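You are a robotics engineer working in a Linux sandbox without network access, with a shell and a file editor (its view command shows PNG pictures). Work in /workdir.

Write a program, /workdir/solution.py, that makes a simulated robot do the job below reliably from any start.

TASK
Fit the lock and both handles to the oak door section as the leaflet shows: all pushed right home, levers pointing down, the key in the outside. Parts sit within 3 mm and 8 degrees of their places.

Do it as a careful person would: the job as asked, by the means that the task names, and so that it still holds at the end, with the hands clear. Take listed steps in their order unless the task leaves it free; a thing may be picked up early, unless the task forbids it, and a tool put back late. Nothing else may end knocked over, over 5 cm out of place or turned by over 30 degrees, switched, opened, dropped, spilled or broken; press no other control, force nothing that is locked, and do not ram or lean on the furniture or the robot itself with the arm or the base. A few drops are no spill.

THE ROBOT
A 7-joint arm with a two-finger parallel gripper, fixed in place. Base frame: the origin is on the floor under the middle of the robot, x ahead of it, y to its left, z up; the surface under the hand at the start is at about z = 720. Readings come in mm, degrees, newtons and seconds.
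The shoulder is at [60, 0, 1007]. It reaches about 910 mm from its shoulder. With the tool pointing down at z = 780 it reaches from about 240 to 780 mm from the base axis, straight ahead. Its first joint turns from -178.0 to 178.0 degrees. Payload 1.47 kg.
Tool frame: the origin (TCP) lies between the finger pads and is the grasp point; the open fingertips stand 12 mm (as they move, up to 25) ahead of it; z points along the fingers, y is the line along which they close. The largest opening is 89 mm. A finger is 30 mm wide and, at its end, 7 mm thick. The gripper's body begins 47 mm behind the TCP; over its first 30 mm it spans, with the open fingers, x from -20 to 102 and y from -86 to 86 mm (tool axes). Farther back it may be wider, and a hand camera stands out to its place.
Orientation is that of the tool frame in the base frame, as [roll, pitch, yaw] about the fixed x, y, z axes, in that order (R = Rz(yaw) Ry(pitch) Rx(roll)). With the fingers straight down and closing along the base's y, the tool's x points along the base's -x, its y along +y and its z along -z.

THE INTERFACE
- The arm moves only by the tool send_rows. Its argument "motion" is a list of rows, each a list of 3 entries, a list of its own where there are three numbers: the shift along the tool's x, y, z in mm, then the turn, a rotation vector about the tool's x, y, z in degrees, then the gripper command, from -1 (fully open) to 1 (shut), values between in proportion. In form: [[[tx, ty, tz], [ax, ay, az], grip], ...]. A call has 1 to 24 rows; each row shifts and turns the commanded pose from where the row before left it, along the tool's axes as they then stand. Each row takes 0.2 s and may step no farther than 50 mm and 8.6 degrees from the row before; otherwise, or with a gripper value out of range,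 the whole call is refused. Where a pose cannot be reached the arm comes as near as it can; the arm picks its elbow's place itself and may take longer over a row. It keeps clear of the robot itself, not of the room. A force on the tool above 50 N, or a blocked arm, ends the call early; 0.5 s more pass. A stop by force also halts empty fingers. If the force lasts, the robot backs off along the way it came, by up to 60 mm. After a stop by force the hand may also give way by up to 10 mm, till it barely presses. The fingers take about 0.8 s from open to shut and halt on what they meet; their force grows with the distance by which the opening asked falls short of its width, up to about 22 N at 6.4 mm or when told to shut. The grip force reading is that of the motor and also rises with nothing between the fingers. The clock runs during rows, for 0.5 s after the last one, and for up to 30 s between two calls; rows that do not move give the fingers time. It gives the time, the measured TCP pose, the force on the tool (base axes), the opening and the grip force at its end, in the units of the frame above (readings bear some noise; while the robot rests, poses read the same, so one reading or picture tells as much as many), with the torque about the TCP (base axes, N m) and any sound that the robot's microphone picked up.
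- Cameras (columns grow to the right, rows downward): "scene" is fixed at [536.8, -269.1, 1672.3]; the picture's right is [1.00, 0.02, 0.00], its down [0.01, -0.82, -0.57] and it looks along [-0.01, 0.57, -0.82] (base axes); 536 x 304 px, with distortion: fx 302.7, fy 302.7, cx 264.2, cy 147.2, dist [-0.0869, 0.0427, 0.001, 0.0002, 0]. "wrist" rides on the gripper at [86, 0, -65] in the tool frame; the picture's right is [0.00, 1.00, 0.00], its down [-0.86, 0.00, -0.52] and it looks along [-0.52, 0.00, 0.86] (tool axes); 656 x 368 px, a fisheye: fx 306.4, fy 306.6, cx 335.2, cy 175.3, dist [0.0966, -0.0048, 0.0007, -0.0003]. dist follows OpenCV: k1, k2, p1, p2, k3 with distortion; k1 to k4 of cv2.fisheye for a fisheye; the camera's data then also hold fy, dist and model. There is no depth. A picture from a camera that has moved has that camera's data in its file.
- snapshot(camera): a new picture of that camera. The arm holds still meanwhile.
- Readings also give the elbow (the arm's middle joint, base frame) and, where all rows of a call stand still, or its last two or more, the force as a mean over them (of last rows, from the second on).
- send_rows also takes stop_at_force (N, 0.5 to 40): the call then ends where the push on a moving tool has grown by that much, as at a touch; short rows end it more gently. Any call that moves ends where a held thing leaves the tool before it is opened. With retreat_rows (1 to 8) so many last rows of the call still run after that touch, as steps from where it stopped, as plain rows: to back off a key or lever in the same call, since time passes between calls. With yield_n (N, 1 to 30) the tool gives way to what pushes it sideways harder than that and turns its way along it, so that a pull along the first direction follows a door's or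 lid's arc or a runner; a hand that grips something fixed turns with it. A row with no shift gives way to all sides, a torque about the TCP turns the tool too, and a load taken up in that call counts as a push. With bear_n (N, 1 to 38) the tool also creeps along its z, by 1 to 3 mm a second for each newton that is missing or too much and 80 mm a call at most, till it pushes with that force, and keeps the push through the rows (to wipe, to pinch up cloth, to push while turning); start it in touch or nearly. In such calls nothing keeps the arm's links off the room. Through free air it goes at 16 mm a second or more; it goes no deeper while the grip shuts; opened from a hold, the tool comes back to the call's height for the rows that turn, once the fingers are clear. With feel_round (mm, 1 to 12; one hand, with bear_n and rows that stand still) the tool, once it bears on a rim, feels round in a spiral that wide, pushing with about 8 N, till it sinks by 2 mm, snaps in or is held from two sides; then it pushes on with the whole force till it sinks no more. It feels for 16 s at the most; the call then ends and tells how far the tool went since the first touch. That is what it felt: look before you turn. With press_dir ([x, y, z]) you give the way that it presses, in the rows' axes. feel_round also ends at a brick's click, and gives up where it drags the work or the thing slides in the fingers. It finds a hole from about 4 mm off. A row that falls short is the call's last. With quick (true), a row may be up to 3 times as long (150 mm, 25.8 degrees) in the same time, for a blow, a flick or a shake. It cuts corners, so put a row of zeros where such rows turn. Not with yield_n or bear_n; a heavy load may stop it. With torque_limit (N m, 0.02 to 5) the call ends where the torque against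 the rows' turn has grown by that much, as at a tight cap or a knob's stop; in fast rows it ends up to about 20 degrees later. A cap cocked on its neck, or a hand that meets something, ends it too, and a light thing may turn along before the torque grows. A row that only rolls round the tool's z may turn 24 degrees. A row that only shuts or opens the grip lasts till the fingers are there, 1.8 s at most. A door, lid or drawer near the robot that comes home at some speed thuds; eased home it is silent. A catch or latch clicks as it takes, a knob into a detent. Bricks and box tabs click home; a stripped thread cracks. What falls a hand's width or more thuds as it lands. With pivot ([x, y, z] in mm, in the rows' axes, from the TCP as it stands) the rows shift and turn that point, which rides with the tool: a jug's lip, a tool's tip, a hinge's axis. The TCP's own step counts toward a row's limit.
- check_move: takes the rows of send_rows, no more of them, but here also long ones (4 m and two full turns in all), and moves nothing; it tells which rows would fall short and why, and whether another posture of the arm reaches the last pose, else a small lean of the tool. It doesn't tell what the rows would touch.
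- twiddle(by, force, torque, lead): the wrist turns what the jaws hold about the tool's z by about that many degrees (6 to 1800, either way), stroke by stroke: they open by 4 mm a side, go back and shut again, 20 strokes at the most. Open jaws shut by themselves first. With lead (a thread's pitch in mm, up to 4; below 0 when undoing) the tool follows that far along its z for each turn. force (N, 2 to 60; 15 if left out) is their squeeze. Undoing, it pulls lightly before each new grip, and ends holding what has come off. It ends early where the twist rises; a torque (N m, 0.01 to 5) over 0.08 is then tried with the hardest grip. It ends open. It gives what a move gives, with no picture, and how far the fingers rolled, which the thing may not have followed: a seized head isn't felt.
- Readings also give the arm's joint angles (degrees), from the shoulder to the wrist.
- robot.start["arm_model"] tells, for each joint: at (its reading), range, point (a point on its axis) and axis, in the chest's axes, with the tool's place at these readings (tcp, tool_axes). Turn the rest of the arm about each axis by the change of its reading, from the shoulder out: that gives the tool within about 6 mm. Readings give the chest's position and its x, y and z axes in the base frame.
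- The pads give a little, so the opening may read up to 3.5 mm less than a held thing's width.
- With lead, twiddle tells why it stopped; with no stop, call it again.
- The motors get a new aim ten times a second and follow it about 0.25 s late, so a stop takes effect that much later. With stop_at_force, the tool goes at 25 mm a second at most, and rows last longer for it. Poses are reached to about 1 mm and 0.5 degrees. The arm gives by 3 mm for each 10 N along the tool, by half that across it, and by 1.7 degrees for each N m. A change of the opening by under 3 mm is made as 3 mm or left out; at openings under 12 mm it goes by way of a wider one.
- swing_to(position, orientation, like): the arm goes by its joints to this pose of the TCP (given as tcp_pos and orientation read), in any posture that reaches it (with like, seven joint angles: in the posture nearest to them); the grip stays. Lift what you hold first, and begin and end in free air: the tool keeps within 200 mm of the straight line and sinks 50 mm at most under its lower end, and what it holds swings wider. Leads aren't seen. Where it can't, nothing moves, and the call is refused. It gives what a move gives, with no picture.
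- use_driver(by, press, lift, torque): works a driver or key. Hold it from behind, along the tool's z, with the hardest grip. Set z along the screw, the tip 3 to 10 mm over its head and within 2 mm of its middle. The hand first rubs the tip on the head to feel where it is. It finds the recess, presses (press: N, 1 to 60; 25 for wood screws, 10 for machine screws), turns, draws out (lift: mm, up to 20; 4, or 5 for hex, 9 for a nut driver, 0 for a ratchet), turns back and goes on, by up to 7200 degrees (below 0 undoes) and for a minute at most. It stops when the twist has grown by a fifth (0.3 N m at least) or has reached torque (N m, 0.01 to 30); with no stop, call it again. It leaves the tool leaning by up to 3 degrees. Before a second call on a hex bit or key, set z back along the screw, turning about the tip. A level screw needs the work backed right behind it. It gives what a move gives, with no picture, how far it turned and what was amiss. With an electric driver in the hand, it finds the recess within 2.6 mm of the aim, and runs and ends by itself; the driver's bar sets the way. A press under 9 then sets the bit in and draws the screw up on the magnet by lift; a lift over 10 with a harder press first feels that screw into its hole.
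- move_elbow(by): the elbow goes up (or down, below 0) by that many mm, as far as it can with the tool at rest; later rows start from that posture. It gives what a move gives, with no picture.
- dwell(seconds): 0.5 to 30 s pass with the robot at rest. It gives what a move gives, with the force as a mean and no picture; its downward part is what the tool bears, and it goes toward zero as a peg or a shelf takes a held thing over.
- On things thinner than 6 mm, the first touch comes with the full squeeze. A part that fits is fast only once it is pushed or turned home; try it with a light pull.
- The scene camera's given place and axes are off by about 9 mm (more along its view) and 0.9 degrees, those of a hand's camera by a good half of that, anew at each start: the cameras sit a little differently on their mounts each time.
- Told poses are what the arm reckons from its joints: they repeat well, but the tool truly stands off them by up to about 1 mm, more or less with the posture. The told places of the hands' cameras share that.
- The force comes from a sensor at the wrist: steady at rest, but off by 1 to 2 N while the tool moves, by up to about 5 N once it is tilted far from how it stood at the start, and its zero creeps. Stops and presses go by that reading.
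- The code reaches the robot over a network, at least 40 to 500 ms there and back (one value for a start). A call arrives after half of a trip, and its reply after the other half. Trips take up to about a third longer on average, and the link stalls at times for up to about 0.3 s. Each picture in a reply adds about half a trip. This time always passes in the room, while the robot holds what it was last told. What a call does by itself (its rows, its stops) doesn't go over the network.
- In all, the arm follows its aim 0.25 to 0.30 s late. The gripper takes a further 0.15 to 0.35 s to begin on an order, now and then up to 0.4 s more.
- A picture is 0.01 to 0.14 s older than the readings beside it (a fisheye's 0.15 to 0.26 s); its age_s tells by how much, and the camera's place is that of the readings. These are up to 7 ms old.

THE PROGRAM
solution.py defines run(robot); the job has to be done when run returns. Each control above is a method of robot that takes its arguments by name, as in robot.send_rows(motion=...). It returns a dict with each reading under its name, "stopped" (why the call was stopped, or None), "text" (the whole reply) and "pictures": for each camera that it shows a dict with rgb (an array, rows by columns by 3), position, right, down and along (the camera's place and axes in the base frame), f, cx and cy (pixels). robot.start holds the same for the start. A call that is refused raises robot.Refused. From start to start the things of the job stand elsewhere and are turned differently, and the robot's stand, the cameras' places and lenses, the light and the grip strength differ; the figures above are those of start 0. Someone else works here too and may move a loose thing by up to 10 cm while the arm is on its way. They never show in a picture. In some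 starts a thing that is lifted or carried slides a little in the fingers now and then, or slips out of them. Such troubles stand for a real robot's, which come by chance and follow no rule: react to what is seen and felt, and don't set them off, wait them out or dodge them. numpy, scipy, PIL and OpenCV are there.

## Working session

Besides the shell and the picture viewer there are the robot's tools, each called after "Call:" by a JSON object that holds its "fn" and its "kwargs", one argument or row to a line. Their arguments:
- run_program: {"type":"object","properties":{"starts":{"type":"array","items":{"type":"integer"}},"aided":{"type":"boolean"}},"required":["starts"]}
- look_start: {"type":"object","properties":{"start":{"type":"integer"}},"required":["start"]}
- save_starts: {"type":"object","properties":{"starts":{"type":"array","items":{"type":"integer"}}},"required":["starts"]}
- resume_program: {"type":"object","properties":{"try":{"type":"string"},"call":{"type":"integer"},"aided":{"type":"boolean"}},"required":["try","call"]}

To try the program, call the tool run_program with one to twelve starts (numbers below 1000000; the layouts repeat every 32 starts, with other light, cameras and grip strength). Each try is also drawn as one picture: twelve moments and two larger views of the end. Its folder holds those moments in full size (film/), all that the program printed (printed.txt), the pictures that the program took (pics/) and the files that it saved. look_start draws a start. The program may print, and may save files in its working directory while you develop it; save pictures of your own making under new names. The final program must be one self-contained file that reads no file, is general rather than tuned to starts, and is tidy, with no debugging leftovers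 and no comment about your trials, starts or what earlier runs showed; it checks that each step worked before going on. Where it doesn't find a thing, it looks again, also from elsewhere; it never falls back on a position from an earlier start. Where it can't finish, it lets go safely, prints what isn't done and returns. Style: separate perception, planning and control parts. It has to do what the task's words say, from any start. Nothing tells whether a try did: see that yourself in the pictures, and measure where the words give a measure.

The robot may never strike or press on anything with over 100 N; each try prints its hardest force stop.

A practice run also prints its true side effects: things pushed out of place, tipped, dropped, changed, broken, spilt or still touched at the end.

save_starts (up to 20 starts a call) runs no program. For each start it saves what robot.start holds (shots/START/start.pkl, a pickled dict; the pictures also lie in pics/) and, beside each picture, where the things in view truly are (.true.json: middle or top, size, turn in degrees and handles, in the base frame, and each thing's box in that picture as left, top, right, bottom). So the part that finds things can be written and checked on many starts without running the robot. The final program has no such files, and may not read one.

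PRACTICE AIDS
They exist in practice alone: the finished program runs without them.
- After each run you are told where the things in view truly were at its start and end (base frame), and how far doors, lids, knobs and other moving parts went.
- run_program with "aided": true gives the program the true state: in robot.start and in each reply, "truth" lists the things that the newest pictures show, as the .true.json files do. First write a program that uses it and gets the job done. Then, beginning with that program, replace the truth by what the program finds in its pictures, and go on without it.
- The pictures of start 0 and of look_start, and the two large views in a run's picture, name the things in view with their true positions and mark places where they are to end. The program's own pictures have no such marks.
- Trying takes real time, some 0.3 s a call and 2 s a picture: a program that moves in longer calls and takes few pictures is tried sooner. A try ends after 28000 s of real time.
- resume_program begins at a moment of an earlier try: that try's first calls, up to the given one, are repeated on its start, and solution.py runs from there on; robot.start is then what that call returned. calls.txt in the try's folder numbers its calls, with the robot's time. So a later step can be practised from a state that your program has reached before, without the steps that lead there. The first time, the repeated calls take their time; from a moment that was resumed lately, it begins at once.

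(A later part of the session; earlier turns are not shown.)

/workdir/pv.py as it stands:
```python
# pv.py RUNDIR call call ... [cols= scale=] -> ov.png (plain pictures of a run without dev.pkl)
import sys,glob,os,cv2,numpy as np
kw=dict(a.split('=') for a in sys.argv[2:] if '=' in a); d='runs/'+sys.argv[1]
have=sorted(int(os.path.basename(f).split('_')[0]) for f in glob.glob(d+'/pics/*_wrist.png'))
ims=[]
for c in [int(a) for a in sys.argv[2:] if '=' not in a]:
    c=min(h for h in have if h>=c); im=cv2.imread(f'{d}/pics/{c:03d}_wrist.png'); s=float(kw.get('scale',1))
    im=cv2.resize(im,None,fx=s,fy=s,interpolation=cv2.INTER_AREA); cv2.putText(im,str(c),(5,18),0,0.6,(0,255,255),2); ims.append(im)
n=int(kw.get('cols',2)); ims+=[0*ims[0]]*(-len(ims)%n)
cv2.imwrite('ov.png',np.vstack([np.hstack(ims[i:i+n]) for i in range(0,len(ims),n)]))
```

```bash
cd /workdir && for f in runs/04[4-9]_start*/log.txt runs/050_start*/log.txt; do awk -v f=$(dirname $f | cut -c6-) '/== /{w=$0} /plan NONE|parking NONE|carry NONE/{print f, $0, " <<", substr(w,1,50)}' $f; done | cut -c1-140; grep -l "lest it roll" bak/*/plan.py; ls bak; python3 pv.py 051_start100 722 730 737 749 755 757 790 805 845 850 875 887 892 944 962 1004 cols=4 scale=0.7
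```

```text
044_start0 [54]  parking NONE 0s  << 
044_start0 [122]  parking NONE 0s  << 
044_start0 [181]  parking NONE 0s  << 
045_start10 [137]  plan NONE 0s  << [130] == cylinder at [ 143. -160.    7.] clock 281
045_start10 [300]  plan NONE 20s  << [293] == cylinder at [  67. -155.    7.] clock 622
045_start10 [343]  plan NONE 21s  << [335] == cylinder at [  31. -151.    8.] clock 725
045_start10 [386]  plan NONE 24s  << [378] == cylinder at [  31. -151.    8.] clock 829
045_start10 [429]  plan NONE 22s  << [421] == cylinder at [  31. -151.    8.] clock 936
045_start10 [472]  plan NONE 23s  << [464] == cylinder at [  31. -151.    8.] clock 104
045_start10 [515]  plan NONE 24s  << [507] == cylinder at [  31. -151.    8.] clock 114
045_start10 [558]  plan NONE 25s  << [550] == cylinder at [  31. -151.    8.] clock 125
045_start10 [601]  plan NONE 23s  << [593] == cylinder at [  31. -151.    8.] clock 136
045_start10 [644]  plan NONE 25s  << [636] == cylinder at [  31. -151.    8.] clock 147
045_start10 [687]  plan NONE 24s  << [679] == cylinder at [  31. -151.    8.] clock 157
045_start10 [730]  plan NONE 24s  << [722] == cylinder at [  31. -151.    8.] clock 168
045_start10 [773]  plan NONE 24s  << [765] == cylinder at [  31. -151.    8.] clock 179
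045_start10 [816]  plan NONE 22s  << [808] == cylinder at [  31. -151.    8.] clock 189
045_start10 [859]  plan NONE 23s  << [851] == cylinder at [  31. -151.    8.] clock 200
045_start10 [902]  plan NONE 22s  << [894] == cylinder at [  31. -151.    8.] clock 210
045_start10 [945]  plan NONE 23s  << [937] == cylinder at [  31. -151.    8.] clock 221
045_start10 [988]  plan NONE 23s  << [980] == cylinder at [  31. -151.    8.] clock 231
045_start10 [1031]  plan NONE 23s  << [1023] == cylinder at [  31. -151.    8.] clock 24
045_start10 [1074]  plan NONE 22s  << [1066] == cylinder at [  31. -151.    8.] clock 25
045_start10 [1117]  plan NONE 23s  << [1109] == cylinder at [  32. -149.    7.] clock 26
045_start10 [1160]  plan NONE 17s  << [1152] == cylinder at [  31. -151.    8.] clock 27
045_start10 [1203]  plan NONE 23s  << [1195] == cylinder at [  31. -151.    8.] clock 28
045_start10 [1246]  plan NONE 17s  << [1238] == cylinder at [  23. -143.    7.] clock 29
045_start10 [1289]  plan NONE 12s  << [1281] == cylinder at [  31. -151.    8.] clock 30
045_start10 [1332]  plan NONE 12s  << [1324] == cylinder at [  31. -151.    8.] clock 31
045_start10 [1375]  plan NONE 18s  << [1367] == cylinder at [  31. -151.    8.] clock 32
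045_start10 [1418]  plan NONE 20s  << [1410] == cylinder at [  31. -151.    8.] clock 33
045_start10 [1461]  plan NONE 23s  << [1453] == cylinder at [  31. -151.    8.] clock 34
045_start10 [1504]  plan NONE 22s  << [1496] == cylinder at [  31. -151.    8.] clock 35
045_start10 [1547]  plan NONE 24s  << [1539] == cylinder at [  31. -151.    8.] clock 36
045_start10 [1590]  plan NONE 23s  << [1582] == cylinder at [  31. -151.    8.] clock 37
045_start10 [1633]  plan NONE 23s  << [1625] == cylinder at [  31. -151.    8.] clock 38
045_start10 [1676]  plan NONE 23s  << [1668] == cylinder at [  31. -151.    8.] clock 39
045_start10 [1719]  plan NONE 23s  << [1711] == cylinder at [  31. -151.    8.] clock 40
045_start10 [1762]  plan NONE 24s  << [1754] == cylinder at [  31. -151.    8.] clock 41
045_start10 [1803]  plan NONE 23s  << [1795] == cylinder at [  31. -151.    8.] clock 42
045_start10 [1846]  plan NONE 23s  << [1838] == cylinder at [  31. -151.    8.] clock 43
045_start10 [1889]  plan NONE 23s  << [1881] == cylinder at [  31. -151.    8.] clock 45
045_start10 [1932]  plan NONE 24s  << [1924] == cylinder at [  31. -151.    8.] clock 46
045_start10 [1975]  plan NONE 26s  << [1967] == cylinder at [  31. -151.    8.] clock 47
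045_start10 [2018]  plan NONE 25s  << [2010] == cylinder at [  24. -151.    6.] clock 48
045_start10 [2061]  plan NONE 23s  << [2053] == cylinder at [  31. -151.    8.] clock 49
045_start10 [2104]  plan NONE 23s  << [2096] == cylinder at [  31. -151.    8.] clock 50
045_start10 [2147]  plan NONE 24s  << [2139] == cylinder at [  31. -151.    8.] clock 51
045_start10 [2190]  plan NONE 23s  << [2182] == cylinder at [  31. -151.    8.] clock 52
045_start10 [2233]  plan NONE 23s  << [2225] == cylinder at [  31. -151.    8.] clock 53
045_start10 [2276]  plan NONE 24s  << [2268] == cylinder at [  31. -151.    8.] clock 54
045_start10 [2319]  plan NONE 22s  << [2311] == cylinder at [  31. -151.    8.] clock 55
045_start10 [2362]  plan NONE 23s  << [2354] == cylinder at [  31. -151.    8.] clock 56
045_start10 [2405]  plan NONE 23s  << [2397] == cylinder at [  31. -151.    8.] clock 57
045_start10 [2448]  plan NONE 24s  << [2440] == cylinder at [  31. -151.    8.] clock 58
045_start10 [2491]  plan NONE 24s  << [2483] == cylinder at [  31. -151.    8.] clock 60
045_start10 [2534]  plan NONE 24s  << [2526] == cylinder at [  31. -151.    8.] clock 61
045_start10 [2577]  plan NONE 24s  << [2569] == cylinder at [  31. -151.    8.] clock 62
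045_start10 [2620]  plan NONE 25s  << [2612] == cylinder at [  31. -151.    8.] clock 63
045_start10 [2663]  plan NONE 25s  << [2655] == cylinder at [  31. -151.    8.] clock 64
045_start10 [2706]  plan NONE 24s  << [2698] == cylinder at [  31. -151.    8.] clock 65
045_start10 [2747]  plan NONE 23s  << [2739] == cylinder at [  31. -151.    8.] clock 66
045_start10 [2790]  plan NONE 23s  << [2782] == cylinder at [  31. -151.    8.] clock 67
045_start10 [2806]  parking NONE 0s  << [2782] == cylinder at [  31. -151.    8.] clock 67
045_start10 [2832]  plan NONE 24s  << [2824] == cylinder at [  35. -151.    9.] clock 68
045_start10 [2875]  plan NONE 25s  << [2867] == cylinder at [  31. -151.    8.] clock 69
045_start10 [2918]  plan NONE 25s  << [2910] == cylinder at [  31. -151.    8.] clock 70
045_start10 [2961]  plan NONE 26s  << [2953] == cylinder at [  31. -151.    8.] clock 71
045_start10 [3004]  plan NONE 24s  << [2996] == cylinder at [  31. -151.    8.] clock 73
045_start10 [3047]  plan NONE 24s  << [3039] == cylinder at [  31. -151.    8.] clock 74
045_start10 [3090]  plan NONE 24s  << [3082] == cylinder at [  31. -151.    8.] clock 75
045_start10 [3131]  plan NONE 25s  << [3123] == cylinder at [  31. -151.    8.] clock 76
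045_start10 [3174]  plan NONE 24s  << [3166] == cylinder at [  31. -151.    8.] clock 77
045_start10 [3217]  plan NONE 24s  << [3209] == cylinder at [  31. -151.    8.] clock 78
045_start10 [3260]  plan NONE 24s  << [3252] == cylinder at [  31. -151.    8.] clock 79
045_start10 [3303]  plan NONE 24s  << [3295] == cylinder at [  31. -151.    8.] clock 80
045_start10 [3346]  plan NONE 23s  << [3338] == cylinder at [  31. -151.    8.] clock 81
045_start10 [3389]  plan NONE 24s  << [3381] == cylinder at [  31. -151.    8.] clock 82
045_start10 [3432]  plan NONE 23s  << [3424] == cylinder at [  31. -151.    8.] clock 83
045_start10 [3475]  plan NONE 23s  << [3467] == cylinder at [  31. -151.    8.] clock 84
045_start10 [3518]  plan NONE 23s  << [3510] == cylinder at [  31. -151.    8.] clock 85
045_start10 [3561]  plan NONE 22s  << [3553] == cylinder at [  31. -151.    8.] clock 86
045_start10 [3577]  parking NONE 0s  << [3553] == cylinder at [  31. -151.    8.] clock 86
045_start10 [3603]  plan NONE 22s  << [3595] == cylinder at [  36. -151.    9.] clock 88
045_start11 [451]  parking NONE 0s  << [371] == spindle at [  45. -121.    2.] clock 696 
045_start12 [258]  plan NONE 0s  << [250] == cylinder at [  -8. -174.   13.] clock 466
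045_start12 [272]  parking NONE 0s  << [250] == cylinder at [  -8. -174.   13.] clock 466
045_start12 [298]  plan NONE 0s  << [289] == cylinder at [-170.  329.   17.] clock 575
045_start12 [312]  parking NONE 0s  << [289] == cylinder at [-170.  329.   17.] clock 575
045_start12 [338]  plan NONE 0s  << [329] == cylinder at [-169.  330.   17.] clock 647
045_start12 [352]  parking NONE 0s  << [329] == cylinder at [-169.  330.   17.] clock 647
045_start12 [378]  plan NONE 0s  << [369] == cylinder at [-169.  330.   17.] clock 719
045_start12 [392]  parking NONE 0s  << [369] == cylinder at [-169.  330.   17.] clock 719
045_start12 [418]  plan NONE 0s  << [409] == cylinder at [-170.  330.   17.] clock 792
045_start12 [432]  parking NONE 0s  << [409] == cylinder at [-170.  330.   17.] clock 792
045_start12 [458]  plan NONE 0s  << [449] == cylinder at [-170.  330.   17.] clock 864
045_start12 [472]  parking NONE 0s  << [449] == cylinder at [-170.  330.   17.] clock 864
045_start12 [498]  plan NONE 0s  << [489] == cylinder at [-170.  330.   17.] clock 937
045_start12 [512]  parking NONE 0s  << [489] == cylinder at [-170.  330.   17.] clock 937
045_start12 [539]  plan NONE 0s  << [529] == cylinder at [-170.  330.   17.] clock 101
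045_start12 [553]  parking NONE 0s  << [529] == cylinder at [-170.  330.   17.] clock 101
045_start12 [579]  plan NONE 0s  << [570] == cylinder at [-170.  329.   17.] clock 108
045_start12 [593]  parking NONE 0s  << [570] == cylinder at [-170.  329.   17.] clock 108
045_start12 [619]  plan NONE 0s  << [610] == cylinder at [-170.  330.   17.] clock 115
045_start12 [633]  parking NONE 0s  << [610] == cylinder at [-170.  330.   17.] clock 115
045_start12 [658]  plan NONE 0s  << [650] == cylinder at [-170.  330.   17.] clock 122
045_start12 [672]  parking NONE 0s  << [650] == cylinder at [-170.  330.   17.] clock 122
045_start12 [698]  plan NONE 0s  << [689] == cylinder at [-169.  330.   17.] clock 129
045_start12 [712]  parking NONE 0s  << [689] == cylinder at [-169.  330.   17.] clock 129
045_start12 [738]  plan NONE 0s  << [729] == cylinder at [-171.  330.   17.] clock 136
045_start12 [752]  parking NONE 0s  << [729] == cylinder at [-171.  330.   17.] clock 136
045_start12 [778]  plan NONE 0s  << [769] == cylinder at [-170.  329.   17.] clock 143
045_start12 [792]  parking NONE 0s  << [769] == cylinder at [-170.  329.   17.] clock 143
045_start12 [818]  plan NONE 0s  << [809] == cylinder at [-170.  330.   17.] clock 151
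045_start12 [832]  parking NONE 0s  << [809] == cylinder at [-170.  330.   17.] clock 151
045_start12 [859]  plan NONE 0s  << [849] == cylinder at [-170.  330.   17.] clock 158
045_start12 [873]  parking NONE 0s  << [849] == cylinder at [-170.  330.   17.] clock 158
045_start12 [899]  plan NONE 0s  << [890] == cylinder at [-170.  329.   17.] clock 165
045_start12 [913]  parking NONE 0s  << [890] == cylinder at [-170.  329.   17.] clock 165
045_start12 [939]  plan NONE 0s  << [930] == cylinder at [-170.  330.   17.] clock 173
045_start12 [953]  parking NONE 0s  << [930] == cylinder at [-170.  330.   17.] clock 173
045_start12 [979]  plan NONE 0s  << [970] == cylinder at [-170.  330.   17.] clock 180
045_start12 [993]  parking NONE 0s  << [970] == cylinder at [-170.  330.   17.] clock 180
045_start12 [1019]  plan NONE 0s  << [1010] == cylinder at [-169.  330.   17.] clock 18
045_start12 [1033]  parking NONE 0s  << [1010] == cylinder at [-169.  330.   17.] clock 18
045_start12 [1059]  plan NONE 0s  << [1050] == cylinder at [-170.  330.   17.] clock 19
045_start12 [1073]  parking NONE 0s  << [1050] == cylinder at [-170.  330.   17.] clock 19
045_start12 [1099]  plan NONE 0s  << [1090] == cylinder at [-170.  330.   17.] clock 20
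045_start12 [1113]  parking NONE 0s  << [1090] == cylinder at [-170.  330.   17.] clock 20
045_start12 [1139]  plan NONE 0s  << [1130] == cylinder at [-170.  330.   17.] clock 20
045_start12 [1153]  parking NONE 0s  << [1130] == cylinder at [-170.  330.   17.] clock 20
045_start12 [1179]  plan NONE 0s  << [1170] == cylinder at [-170.  330.   17.] clock 21
045_start12 [1193]  parking NONE 0s  << [1170] == cylinder at [-170.  330.   17.] clock 21
045_start12 [1219]  plan NONE 0s  << [1210] == cylinder at [-170.  330.   17.] clock 22
045_start12 [1233]  parking NONE 0s  << [1210] == cylinder at [-170.  330.   17.] clock 22
045_start12 [1259]  plan NONE 0s  << [1250] == cylinder at [-170.  330.   17.] clock 23
045_start12 [1273]  parking NONE 0s  << [1250] == cylinder at [-170.  330.   17.] clock 23
045_start12 [1299]  plan NONE 0s  << [1290] == cylinder at [-170.  330.   17.] clock 23
045_start12 [1313]  parking NONE 0s  << [1290] == cylinder at [-170.  330.   17.] clock 23
045_start12 [1339]  plan NONE 0s  << [1330] == cylinder at [-169.  330.   17.] clock 24
045_start12 [1353]  parking NONE 0s  << [1330] == cylinder at [-169.  330.   17.] clock 24
045_start12 [1380]  plan NONE 0s  << [1370] == cylinder at [-169.  331.   17.] clock 25
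045_start12 [1396]  parking NONE 0s  << [1370] == cylinder at [-169.  331.   17.] clock 25
045_start12 [1422]  plan NONE 0s  << [1413] == cylinder at [-170.  330.   17.] clock 26
045_start12 [1436]  parking NONE 0s  << [1413] == cylinder at [-170.  330.   17.] clock 26
045_start12 [1462]  plan NONE 0s  << [1453] == cylinder at [-170.  330.   17.] clock 26
045_start12 [1476]  parking NONE 0s  << [1453] == cylinder at [-170.  330.   17.] clock 26
045_start12 [1502]  plan NONE 0s  << [1493] == cylinder at [-171.  330.   17.] clock 27
045_start12 [1516]  parking NONE 0s  << [1493] == cylinder at [-171.  330.   17.] clock 27
045_start12 [1543]  plan NONE 0s  << [1533] == cylinder at [-170.  330.   17.] clock 28
045_start12 [1559]  parking NONE 0s  << [1533] == cylinder at [-170.  330.   17.] clock 28
045_start12 [1586]  plan NONE 0s  << [1576] == cylinder at [-170.  330.   17.] clock 29
045_start12 [1602]  parking NONE 0s  << [1576] == cylinder at [-170.  330.   17.] clock 29
045_start12 [1628]  plan NONE 0s  << [1619] == cylinder at [-170.  330.   17.] clock 29
045_start12 [1642]  parking NONE 0s  << [1619] == cylinder at [-170.  330.   17.] clock 29
045_start12 [1668]  plan NONE 0s  << [1659] == cylinder at [-170.  330.   17.] clock 30
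045_start12 [1682]  parking NONE 0s  << [1659] == cylinder at [-170.  330.   17.] clock 30
045_start12 [1708]  plan NONE 0s  << [1699] == cylinder at [-171.  330.   17.] clock 31
045_start12 [1722]  parking NONE 0s  << [1699] == cylinder at [-171.  330.   17.] clock 31
045_start12 [1748]  plan NONE 0s  << [1739] == cylinder at [-170.  330.   17.] clock 32
045_start12 [1762]  parking NONE 0s  << [1739] == cylinder at [-170.  330.   17.] clock 32
045_start12 [1788]  plan NONE 0s  << [1779] == cylinder at [-170.  330.   17.] clock 32
045_start12 [1802]  parking NONE 0s  << [1779] == cylinder at [-170.  330.   17.] clock 32
045_start12 [1828]  plan NONE 0s  << [1819] == cylinder at [-170.  330.   17.] clock 33
045_start12 [1842]  parking NONE 0s  << [1819] == cylinder at [-170.  330.   17.] clock 33
045_start12 [1869]  plan NONE 0s  << [1859] == cylinder at [-170.  330.   17.] clock 34
045_start12 [1883]  parking NONE 0s  << [1859] == cylinder at [-170.  330.   17.] clock 34
045_start12 [1909]  plan NONE 0s  << [1900] == cylinder at [-170.  330.   17.] clock 34
045_start12 [1923]  parking NONE 0s  << [1900] == cylinder at [-170.  330.   17.] clock 34
045_start12 [1950]  plan NONE 0s  << [1940] == cylinder at [-170.  330.   17.] clock 35
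045_start12 [1966]  parking NONE 0s  << [1940] == cylinder at [-170.  330.   17.] clock 35
< truncated lines 172-483 >
...9 cp
045_start21 [456]  plan NONE 21s  << [449] == cylinder at [220. 130.   9.] clock 924 cp
045_start21 [498]  plan NONE 24s  << [491] == cylinder at [220. 130.   9.] clock 1008 c
045_start21 [540]  plan NONE 24s  << [533] == cylinder at [220. 130.   9.] clock 1096 c
045_start21 [582]  plan NONE 23s  << [575] == cylinder at [220. 130.   9.] clock 1184 c
045_start21 [624]  plan NONE 24s  << [617] == cylinder at [220. 130.   9.] clock 1271 c
045_start21 [666]  plan NONE 21s  << [659] == cylinder at [220. 130.   9.] clock 1359 c
045_start21 [707]  plan NONE 22s  << [700] == cylinder at [222. 121.   8.] clock 1436 c
045_start21 [747]  plan NONE 23s  << [740] == cylinder at [220. 130.   9.] clock 1521 c
045_start21 [787]  plan NONE 24s  << [780] == cylinder at [220. 130.   9.] clock 1600 c
045_start21 [827]  plan NONE 21s  << [820] == cylinder at [220. 130.   9.] clock 1679 c
045_start21 [867]  plan NONE 21s  << [860] == cylinder at [220. 130.   9.] clock 1755 c
045_start21 [907]  plan NONE 23s  << [900] == cylinder at [220. 130.   8.] clock 1831 c
045_start21 [947]  plan NONE 21s  << [940] == cylinder at [220. 130.   9.] clock 1910 c
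045_start21 [987]  plan NONE 22s  << [980] == cylinder at [220. 130.   9.] clock 1986 c
045_start21 [1027]  plan NONE 23s  << [1020] == cylinder at [220. 130.   9.] clock 2063 
045_start21 [1067]  plan NONE 23s  << [1060] == cylinder at [220. 130.   9.] clock 2140 
045_start21 [1107]  plan NONE 20s  << [1100] == cylinder at [220. 130.   9.] clock 2218 
045_start21 [1147]  plan NONE 20s  << [1140] == cylinder at [220. 130.   9.] clock 2294 
045_start21 [1187]  plan NONE 23s  << [1180] == cylinder at [220. 130.   9.] clock 2368 
045_start21 [1227]  plan NONE 19s  << [1220] == cylinder at [220. 130.   9.] clock 2446 
045_start21 [1267]  plan NONE 22s  << [1260] == cylinder at [220. 130.   9.] clock 2521 
045_start21 [1306]  plan NONE 22s  << [1300] == cylinder at [220. 130.   9.] clock 2600 
045_start21 [1346]  plan NONE 21s  << [1339] == cylinder at [220. 130.   9.] clock 2680 
045_start21 [1386]  plan NONE 11s  << [1379] == cylinder at [220. 130.   9.] clock 2756 
045_start21 [1426]  plan NONE 11s  << [1419] == cylinder at [220. 130.   9.] clock 2820 
045_start21 [1466]  plan NONE 18s  << [1459] == cylinder at [220. 130.   9.] clock 2886 
045_start21 [1506]  plan NONE 18s  << [1499] == cylinder at [220. 130.   9.] clock 2959 
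045_start21 [1547]  plan NONE 23s  << [1540] == cylinder at [214. 115.   8.] clock 3033 
045_start21 [1588]  plan NONE 22s  << [1581] == cylinder at [214. 115.   8.] clock 3115 
045_start21 [1628]  plan NONE 22s  << [1621] == cylinder at [220. 130.   9.] clock 3198 
045_start21 [1668]  plan NONE 22s  << [1661] == cylinder at [220. 130.   9.] clock 3275 
045_start21 [1708]  plan NONE 23s  << [1701] == cylinder at [220. 130.   8.] clock 3353 
045_start21 [1748]  plan NONE 21s  << [1741] == cylinder at [220. 130.   9.] clock 3432 
045_start21 [1788]  plan NONE 22s  << [1781] == cylinder at [220. 130.   9.] clock 3509 
045_start21 [1828]  plan NONE 22s  << [1821] == cylinder at [220. 130.   9.] clock 3586 
045_start21 [1868]  plan NONE 23s  << [1861] == cylinder at [220. 130.   9.] clock 3666 
045_start21 [1909]  plan NONE 23s  << [1902] == cylinder at [220. 130.   8.] clock 3744 
045_start21 [1954]  plan NONE 23s  << [1947] == cylinder at [220. 130.   9.] clock 3852 
045_start21 [1999]  plan NONE 22s  << [1989] == cylinder at [220. 130.   9.] clock 3939 
045_start21 [2041]  plan NONE 21s  << [2034] == cylinder at [220. 130.   9.] clock 4034 
045_start21 [2083]  plan NONE 23s  << [2076] == cylinder at [220. 130.   9.] clock 4118 
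045_start21 [2125]  plan NONE 21s  << [2118] == cylinder at [220. 130.   9.] clock 4203 
045_start21 [2167]  plan NONE 26s  << [2160] == cylinder at [220. 130.   9.] clock 4288 
045_start21 [2210]  plan NONE 25s  << [2202] == cylinder at [220. 130.   9.] clock 4378 
045_start21 [2252]  plan NONE 24s  << [2245] == cylinder at [220. 130.   9.] clock 4474 
045_start21 [2295]  plan NONE 22s  << [2287] == cylinder at [220. 130.   9.] clock 4562 
045_start21 [2838]  plan NONE 2s  << [2836] == rose at [338. -35.  18.] clock 5595 cpu 
045_start21 [2840]  plan NONE 3s  << [2838] == rose at [338. -35.  18.] clock 5629 cpu 
045_start21 [2842]  plan NONE 3s  << [2840] == rose at [338. -35.  18.] clock 5647 cpu 
045_start21 [2844]  plan NONE 3s  << [2842] == rose at [338. -35.  18.] clock 5666 cpu 
045_start21 [2846]  plan NONE 3s  << [2844] == rose at [338. -35.  18.] clock 5685 cpu 
045_start21 [2848]  plan NONE 3s  << [2846] == rose at [338. -35.  18.] clock 5704 cpu 
045_start21 [2850]  plan NONE 3s  << [2848] == rose at [338. -35.  18.] clock 5723 cpu 
045_start21 [3224]  plan NONE 0s  << [3221] == lever at [249. -34.  10.] clock 6368 cpu
045_start21 [3499]  parking NONE 0s  << [3454] == lever at [-102.  236.   21.] clock 6874 
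047_start13 [722]  parking NONE 0s  << [649] == lever at [ -40. -140.    9.] clock 1219 c
047_start13 [837]  plan NONE 1s  << [828] == lever at [ 168. -147.   23.] clock 1617 c
047_start13 [969]  plan NONE 0s  << [961] == lever at [ 189. -164.   23.] clock 1914 c
047_start13 [983]  plan NONE 0s  << [977] == lever at [ 185. -140.   23.] clock 1984 c
047_start13 [993]  plan NONE 0s  << [987] == lever at [ 189. -167.   23.] clock 2028 c
047_start13 [1007]  plan NONE 0s  << [1001] == lever at [ 184. -142.   23.] clock 2090 
047_start13 [1017]  plan NONE 0s  << [1011] == lever at [ 197. -165.   23.] clock 2137 
047_start13 [1023]  plan NONE 0s  << [1017] == lever at [ 197. -165.   23.] clock 2149 
047_start13 [1029]  plan NONE 0s  << [1023] == lever at [ 197. -165.   23.] clock 2192 
047_start13 [1035]  plan NONE 0s  << [1029] == lever at [ 197. -165.   23.] clock 2234 
047_start13 [1041]  plan NONE 0s  << [1035] == lever at [ 197. -165.   23.] clock 2278 
047_start13 [1047]  plan NONE 0s  << [1041] == lever at [ 197. -165.   23.] clock 2323 
047_start13 [1053]  plan NONE 0s  << [1047] == lever at [ 197. -165.   23.] clock 2367 
047_start13 [1059]  plan NONE 0s  << [1053] == lever at [ 197. -165.   23.] clock 2411 
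047_start13 [1065]  plan NONE 0s  << [1059] == lever at [ 197. -165.   23.] clock 2456 
047_start13 [1071]  plan NONE 0s  << [1065] == lever at [ 197. -165.   23.] clock 2500 
047_start13 [1077]  plan NONE 0s  << [1071] == lever at [ 197. -165.   23.] clock 2542 
047_start13 [1083]  plan NONE 0s  << [1077] == lever at [ 197. -165.   23.] clock 2587 
047_start13 [1089]  plan NONE 0s  << [1083] == lever at [ 197. -165.   23.] clock 2631 
047_start13 [1095]  plan NONE 0s  << [1089] == lever at [ 197. -165.   23.] clock 2675 
047_start13 [1101]  plan NONE 0s  << [1095] == lever at [ 197. -165.   23.] clock 2720 
047_start13 [1107]  plan NONE 0s  << [1101] == lever at [ 197. -165.   23.] clock 2764 
047_start22 [267]  plan NONE 0s  << [260] == lock at [-129.   97.    8.] clock 422 cpu
047_start22 [292]  plan NONE 0s  << [283] == lock at [-128.   98.    9.] clock 485 cpu
047_start22 [333]  plan NONE 0s  << [325] == lock at [-127.   98.   10.] clock 572 cpu
047_start24 [612]  parking NONE 0s  << [569] == lever at [-198.  -97.    9.] clock 1098 c
047_start26 [42]  plan NONE 2s  << [36] == lock at [-36. 431.  12.] clock 83 cpu 126 
047_start26 [57]  plan NONE 0s  << [50] == lock at [ -9. 430.   9.] clock 130 cpu 132
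047_start26 [71]  plan NONE 1s  << [64] == lock at [-35. 429.   9.] clock 165 cpu 137
047_start26 [100]  plan NONE 2s  << [94] == lock at [-17. 433.  10.] clock 236 cpu 151
047_start26 [132]  plan NONE 2s  << [125] == lock at [-14. 433.  10.] clock 313 cpu 16
047_start26 [167]  plan NONE 2s  << [160] == lock at [-13. 433.  10.] clock 398 cpu 17
047_start26 [205]  plan NONE 2s  << [197] == lock at [-13. 433.  10.] clock 488 cpu 19
047_start26 [234]  plan NONE 2s  << [228] == lock at [-13. 432.  10.] clock 567 cpu 20
047_start26 [248]  plan NONE 2s  << [241] == lock at [ 12. 431.   9.] clock 611 cpu 21
047_start29 [316]  plan NONE 0s  << [294] == spindle at [ 109. -186.   17.] clock 621 
047_start29 [316]  carry NONE  << [294] == spindle at [ 109. -186.   17.] clock 621 
047_start29 [1797]  plan NONE 2s  << [1797] == lever at [282. 565.  54.] clock 3827 cpu
047_start29 [1807]  plan NONE 2s  << [1807] == lever at [282. 565.  54.] clock 3877 cpu
047_start29 [1807]  plan NONE 2s  << [1807] == lever at [282. 565.  54.] clock 3877 cpu
047_start29 [1811]  plan NONE 2s  << [1811] == lever at [282. 565.  54.] clock 3914 cpu
047_start29 [1811]  plan NONE 2s  << [1811] == lever at [282. 565.  54.] clock 3914 cpu
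047_start29 [1815]  plan NONE 2s  << [1815] == lever at [282. 565.  54.] clock 3952 cpu
047_start29 [1815]  plan NONE 2s  << [1815] == lever at [282. 565.  54.] clock 3952 cpu
047_start29 [1819]  plan NONE 2s  << [1819] == lever at [282. 565.  54.] clock 3990 cpu
047_start29 [1819]  plan NONE 1s  << [1819] == lever at [282. 565.  54.] clock 3990 cpu
047_start29 [1823]  plan NONE 2s  << [1823] == lever at [282. 565.  54.] clock 4028 cpu
047_start29 [1823]  plan NONE 2s  << [1823] == lever at [282. 565.  54.] clock 4028 cpu
047_start29 [1827]  plan NONE 2s  << [1827] == lever at [282. 565.  54.] clock 4065 cpu
047_start29 [1827]  plan NONE 2s  << [1827] == lever at [282. 565.  54.] clock 4065 cpu
047_start29 [1831]  plan NONE 2s  << [1831] == lever at [282. 565.  54.] clock 4103 cpu
047_start29 [1831]  plan NONE 2s  << [1831] == lever at [282. 565.  54.] clock 4103 cpu
047_start29 [1835]  plan NONE 2s  << [1835] == lever at [282. 565.  54.] clock 4140 cpu
047_start29 [1835]  plan NONE 1s  << [1835] == lever at [282. 565.  54.] clock 4140 cpu
047_start29 [1839]  plan NONE 2s  << [1839] == lever at [282. 565.  54.] clock 4178 cpu
047_start31 [46]  plan NONE 1s  << [38] == lock at [197. 249.  43.] clock 83 cpu 91 w
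047_start31 [73]  plan NONE 0s  << [64] == lock at [239. 276.   8.] clock 165 cpu 126
047_start31 [87]  plan NONE 0s  << [79] == lock at [258. 257.   9.] clock 229 cpu 496
047_start31 [101]  plan NONE 0s  << [91] == lock at [261. 280.   9.] clock 285 cpu 956
047_start31 [113]  plan NONE 0s  << [105] == lock at [278. 265.   9.] clock 345 cpu 14
048_start10 [152]  plan NONE 0s  << [129] == cylinder at [ 71. -99.   7.] clock 288 cp
048_start10 [152]  carry NONE  << [129] == cylinder at [ 71. -99.   7.] clock 288 cp
048_start10 [153]  parking NONE 0s  << [129] == cylinder at [ 71. -99.   7.] clock 288 cp
048_start29 [786]  parking NONE 0s  << [729] == rose at [53. 74.  8.] clock 1660 cpu 547 
048_start31 [194]  plan NONE 2s  << [186] == cylinder at [  -4. -239.   22.] clock 368
048_start31 [208]  parking NONE 0s  << [186] == cylinder at [  -4. -239.   22.] clock 368
048_start31 [354]  plan NONE 0s  << [335] == cylinder at [  22. -156.    8.] clock 664
048_start31 [354]  carry NONE  << [335] == cylinder at [  22. -156.    8.] clock 664
048_start31 [355]  parking NONE 0s  << [335] == cylinder at [  22. -156.    8.] clock 664
048_start5 [425]  parking NONE 0s  << [351] == keyhole plate at [-6. 75. 13.] clock 784 
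048_start5 [539]  plan NONE 82s  << [532] == rose at [-29. 426.  12.] clock 1188 cpu 2
049_start12 [1265]  plan NONE 0s  << [1265] == keyhole plate at [163. 537.  24.] clock 
049_start12 [1265]  plan NONE 0s  << [1265] == keyhole plate at [163. 537.  24.] clock 
049_start12 [1265]  plan NONE 0s  << [1265] == keyhole plate at [163. 537.  24.] clock 
049_start12 [1265]  plan NONE 0s  << [1265] == keyhole plate at [163. 537.  24.] clock 
049_start12 [1429]  plan NONE 1s  << [1429] == keyhole plate at [338. -19.  37.] clock 
049_start12 [1436]  plan NONE 1s  << [1436] == keyhole plate at [338. -19.  37.] clock 
049_start12 [1442]  plan NONE 1s  << [1442] == keyhole plate at [338. -19.  37.] clock 
049_start12 [1442]  plan NONE 1s  << [1442] == keyhole plate at [338. -19.  37.] clock 
049_start12 [1448]  plan NONE 0s  << [1448] == keyhole plate at [163. 537.  24.] clock 
049_start12 [1448]  plan NONE 1s  << [1448] == keyhole plate at [338. -19.  37.] clock 
049_start12 [1456]  plan NONE 0s  << [1456] == keyhole plate at [163. 537.  24.] clock 
049_start12 [1456]  plan NONE 1s  << [1456] == keyhole plate at [334. -19.  36.] clock 
049_start12 [1456]  plan NONE 0s  << [1456] == keyhole plate at [163. 537.  24.] clock 
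049_start12 [1456]  plan NONE 1s  << [1456] == keyhole plate at [334. -19.  36.] clock 
049_start12 [1462]  plan NONE 0s  << [1462] == keyhole plate at [163. 537.  24.] clock 
049_start12 [1462]  plan NONE 1s  << [1462] == keyhole plate at [334. -19.  36.] clock 
049_start12 [1468]  plan NONE 0s  << [1468] == keyhole plate at [163. 537.  24.] clock 
049_start12 [1468]  plan NONE 1s  << [1468] == keyhole plate at [334. -19.  36.] clock 
049_start12 [1468]  plan NONE 0s  << [1468] == keyhole plate at [163. 537.  24.] clock 
049_start12 [1468]  plan NONE 1s  << [1468] == keyhole plate at [334. -19.  36.] clock 
049_start12 [1474]  plan NONE 0s  << [1474] == keyhole plate at [163. 537.  24.] clock 
049_start12 [1474]  plan NONE 1s  << [1474] == keyhole plate at [334. -19.  36.] clock 
049_start12 [1480]  plan NONE 0s  << [1480] == keyhole plate at [163. 537.  24.] clock 
049_start12 [1480]  plan NONE 1s  << [1480] == keyhole plate at [334. -19.  36.] clock 
049_start12 [1480]  plan NONE 0s  << [1480] == keyhole plate at [163. 537.  24.] clock 
049_start12 [1480]  plan NONE 1s  << [1480] == keyhole plate at [334. -19.  36.] clock 
049_start19 [166]  plan NONE 0s  << [158] == spindle at [  83. -354.   27.] clock 278 
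049_start19 [181]  parking NONE 0s  << [158] == spindle at [  83. -354.   27.] clock 278 
049_start21 [645]  plan NONE 0s  << [615] == lever at [-145. -162.   12.] clock 1055 c
049_start21 [645]  carry NONE  << [615] == lever at [-145. -162.   12.] clock 1055 c
049_start21 [646]  parking NONE 0s  << [615] == lever at [-145. -162.   12.] clock 1055 c
049_start29 [592]  plan NONE 0s  << [584] == rose at [ -61. -151.   11.] clock 1196 cp
049_start29 [634]  plan NONE 0s  << [628] == rose at [ -70. -120.   11.] clock 1326 cp
049_start29 [669]  plan NONE 0s  << [662] == rose at [  26. -104.   11.] clock 1403 cp
049_start29 [682]  plan NONE 0s  << [676] == rose at [  11. -125.   11.] clock 1460 cp
049_start29 [724]  plan NONE 0s  << [718] == rose at [ -70. -120.   11.] clock 1565 cp
049_start5 [350]  plan NONE 1s  << [343] == keyhole plate at [ -3. 247.  34.] clock 7
049_start5 [364]  parking NONE 0s  << [343] == keyhole plate at [ -3. 247.  34.] clock 7
050_start56 [570]  parking NONE 0s  << [527] == rose at [-202. -308.   14.] clock 922 cpu
050_start62 [773]  plan NONE 0s  << [763] == lever at [ 168. -186.   21.] clock 1312 c
050_start62 [930]  plan NONE 0s  << [921] == key at [ -82. -330.   19.] clock 1602 cpu
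050_start62 [945]  parking NONE 0s  << [921] == key at [ -82. -330.   19.] clock 1602 cpu
bak/src_049/plan.py
bak/src_050/plan.py
solution_final_051.py
src_037
src_042
src_045
src_046
src_047
src_048
src_049
src_050
src_a
src_ctx5
src_ctx6
```

View /workdir/ov.png

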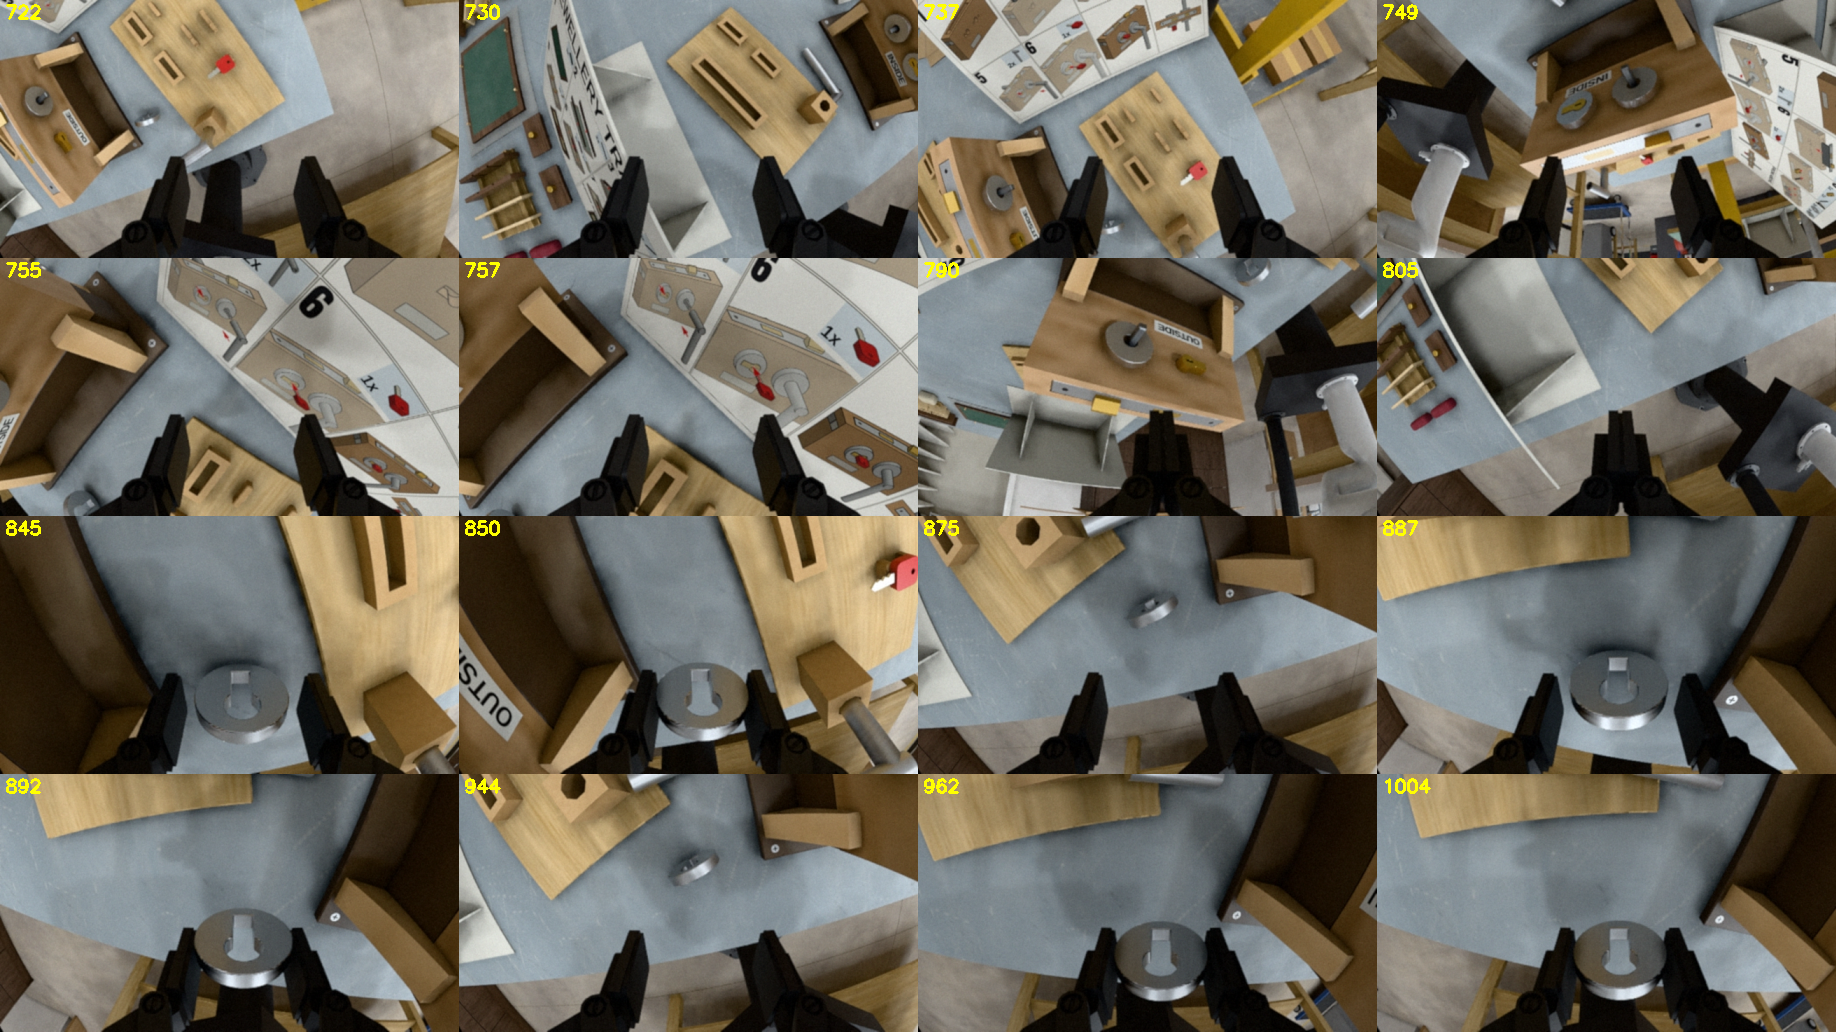

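```bash
cd /workdir && cat lab.py | head -20; cat ed.py; grep -n "def stations" -A 24 src/plan.py; diff <(sed -n '/def stations/,/def next_move/p' bak/src_048/plan.py) <(sed -n '/def stations/,/def next_move/p' src/plan.py); grep -E "==|SETBACK|parking|plan|found" runs/048_start5/log.txt | sed -n '6,30p' | cut -c1-170
```

```text
from dev import *
import time
from mont import mont
MODS=['geo','shape','models','cam','fit','kinds','scene','kin','grips','plan']
exec(load(*MODS))
np.set_printoptions(suppress=True,linewidth=170,precision=2)
NOMINAL=twist([86.2,0,-64.3,-24.38,-24.35,87.6])
def pictures(run,mount=None):
    S=pickle.load(open(f'runs/{run}/shots.pkl','rb')); m=Mount(NOMINAL.copy() if mount is None else mount)
    return [Picture(s,s['T'],s['width'],m) for s in S],S
def draw(p,things,scale=2,crop=None,others=(),label=''):
    im=cv2.resize(np.ascontiguousarray(p.rgb[:,:,::-1]),None,fx=scale,fy=scale,interpolation=cv2.INTER_CUBIC)
    for t in things:
        e=Edges(p,t,list(things)+list(others),2)
        if not len(e.points): continue
        w,tr=e.misses(1.0)
        for o,k in zip(e.origin,tr):
            cv2.circle(im,tuple((((o+0.5)*scale-0.5)*16).astype(int)),16,(0,255,0) if k>0.35 else (0,0,255),-1,cv2.LINE_AA,4)
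    if crop is not None: im=np.ascontiguousarray(im[int(max(0,crop[1])*scale):int(crop[3]*scale),int(max(0,crop[0])*scale):int(crop[2]*scale)])
    if label and im.size: cv2.putText(im,str(label),(4,16),0,0.55,(0,255,255),2)
def sub(f,a,b,n=1):
    s=open(f'src/{f}.py').read(); assert s.count(a)>=1,(f,a); open(f'src/{f}.py','w').write(s.replace(a,b) if n==0 else s.replace(a,b,n))
def between(f,a,b,new):
    """replace from the start of a up to (not including) b"""
    s=open(f'src/{f}.py').read(); i=s.index(a); j=s.index(b,i) if b else len(s); open(f'src/{f}.py','w').write(s[:i]+new+s[j:])
383:    def stations(self, part):
384-        """Sites where the part can be set down to be taken anew, this time as it has to be held."""
385-        kind, sites = part.kind, []
386-        if kind is ROSE:
387-            return self.bench_sites(part, [turn(Y, facets * FACET) @ twin for facets in (0, -1, 1, -2, 2) for twin in kind.twins])
388-        if kind not in (LOCK, LEVER):
389-            return self.open_sites(part)
390-        for board in self.scene.of(*BOARDS):
391-            sites += [Site(T, board, depth=58 if kind is LEVER else 28) for T in board.kind.holders.get(kind, ())]
392-        if kind is LOCK and not self.scene.fitted():
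393-            sites += [Site(shift(0, 0, 6.5) @ turn(Z, a) @ turn(X, b) @ shift(0, 0, 35), self.scene.door, cost=1.0)
394-                      for a in (0, 180) for b in (-90, 90)]
395-        return self.vacant(part, sites)
396-
397-    def open_sites(self, part):
398-        """Sites where the part would lie much as it does now, but with room all round. A plate is laid flat, lest it roll off."""
399-        steady = part.kind.attitudes[:1] if part.kind is PLATE else part.kind.attitudes
400-        attitudes = {tuple(T[2].round(2) + 0): T for T in (attitude @ twin for attitude in steady for twin in part.kind.twins)}
401-        return self.bench_sites(part, sorted(attitudes.values(), key=lambda T: -T[2, :3] @ part.T[2, :3])[:2])
402-
403-    def next_move(self, part, grip=None, stops=2, at=None):
404-        """The part's next move on its way into the door, with so many stops at most; None if there is none.
405-
406-        grip is the one in which it is held by now; at is a pose for a rough plan from there.
407-        """
4,5c4,5
<         if kind in (PLATE, ROSE):
<             return self.bench_sites(part, [turn(Y, roll) @ twin for roll in (0, -20, 20, -40, 40) for twin in kind.twins])
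---
>         if kind is ROSE:
>             return self.bench_sites(part, [turn(Y, facets * FACET) @ twin for facets in (0, -1, 1, -2, 2) for twin in kind.twins])
16,17c16,18
<         """Sites where the part would lie much as it does now, but with room all round."""
<         attitudes = {tuple(T[2].round(2) + 0): T for T in (attitude @ twin for attitude in part.kind.attitudes for twin in part.kind.twins)}
---
>         """Sites where the part would lie much as it does now, but with room all round. A plate is laid flat, lest it roll off."""
>         steady = part.kind.attitudes[:1] if part.kind is PLATE else part.kind.attitudes
>         attitudes = {tuple(T[2].round(2) + 0): T for T in (attitude @ twin for attitude in steady for twin in part.kind.twins)}
[153] == spindle at [  80. -306.   27.] clock 355 cpu 143 wall 995
[161]  plan HOME0 c2.1 take 22/112 0.0 leave 22/91 1.6 sh41 1s
[218] == rose at [-173.  -90.   26.] clock 494 cpu 148 wall 1135
[227]  plan HOME1 c1.3 take 1/10 0.0 leave 0/92 0.9 sh1 8s
[294] == keyhole plate at [ -3. 247.  32.] clock 664 cpu 163 wall 1320
[301]  plan HOME1 c1.4 take 1/71 0.0 leave 0/92 1.0 sh1 6s
[334] SETBACK the keyhole plate slipped from the fingers
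[334] == search ['keyhole plate'] ['keyhole plate']
[351]  found keyhol 0.74 [-6. 75. 13.] up[ 0.3  0.9 -0. ] e1 6s
[351] == keyhole plate at [-6. 75. 13.] clock 784 cpu 186 wall 1436
[358]  plan HOME1 c6.1 take 9/67 0.7 leave 85/165 1.0 sh1 4s
[424] SETBACK the keyhole plate does not go in
[425]  parking NONE 0s
[464] == keyhole plate at [  -5. -221.   34.] clock 1044 cpu 201 wall 1687
[472]  plan HOME0 c1.4 take 0/-69 0.0 leave 0/-79 1.0 sh1 7s
[532] == rose at [-29. 426.  12.] clock 1188 cpu 214 wall 1840
[539]  plan NONE 82s
[554]  parking st[ 40. 129.  10.] c1.1 take - leave 16/59 1.0 sh0 1s
[576] SETBACK the fingers had no room at the rose
[576] == keyhole plate at [-109.  129.    6.] clock 1324 cpu 305 wall 2131
[585]  plan HOME1 c5.4 take 36/157 1.1 leave 55/-102 1.0 sh1 7s
[697] SETBACK the keyhole plate does not go in
[698]  parking st[  50. -121.   25.] c1.6 take - leave 51/90 0.1 sh0 1s
[743] == rose at [ 40. 129.  12.] clock 1666 cpu 328 wall 2505
[749]  plan st[-110.  129.   10.] c17.7 take 0/-155 1.1 leave 0/117 1.1 sh0 6s
```

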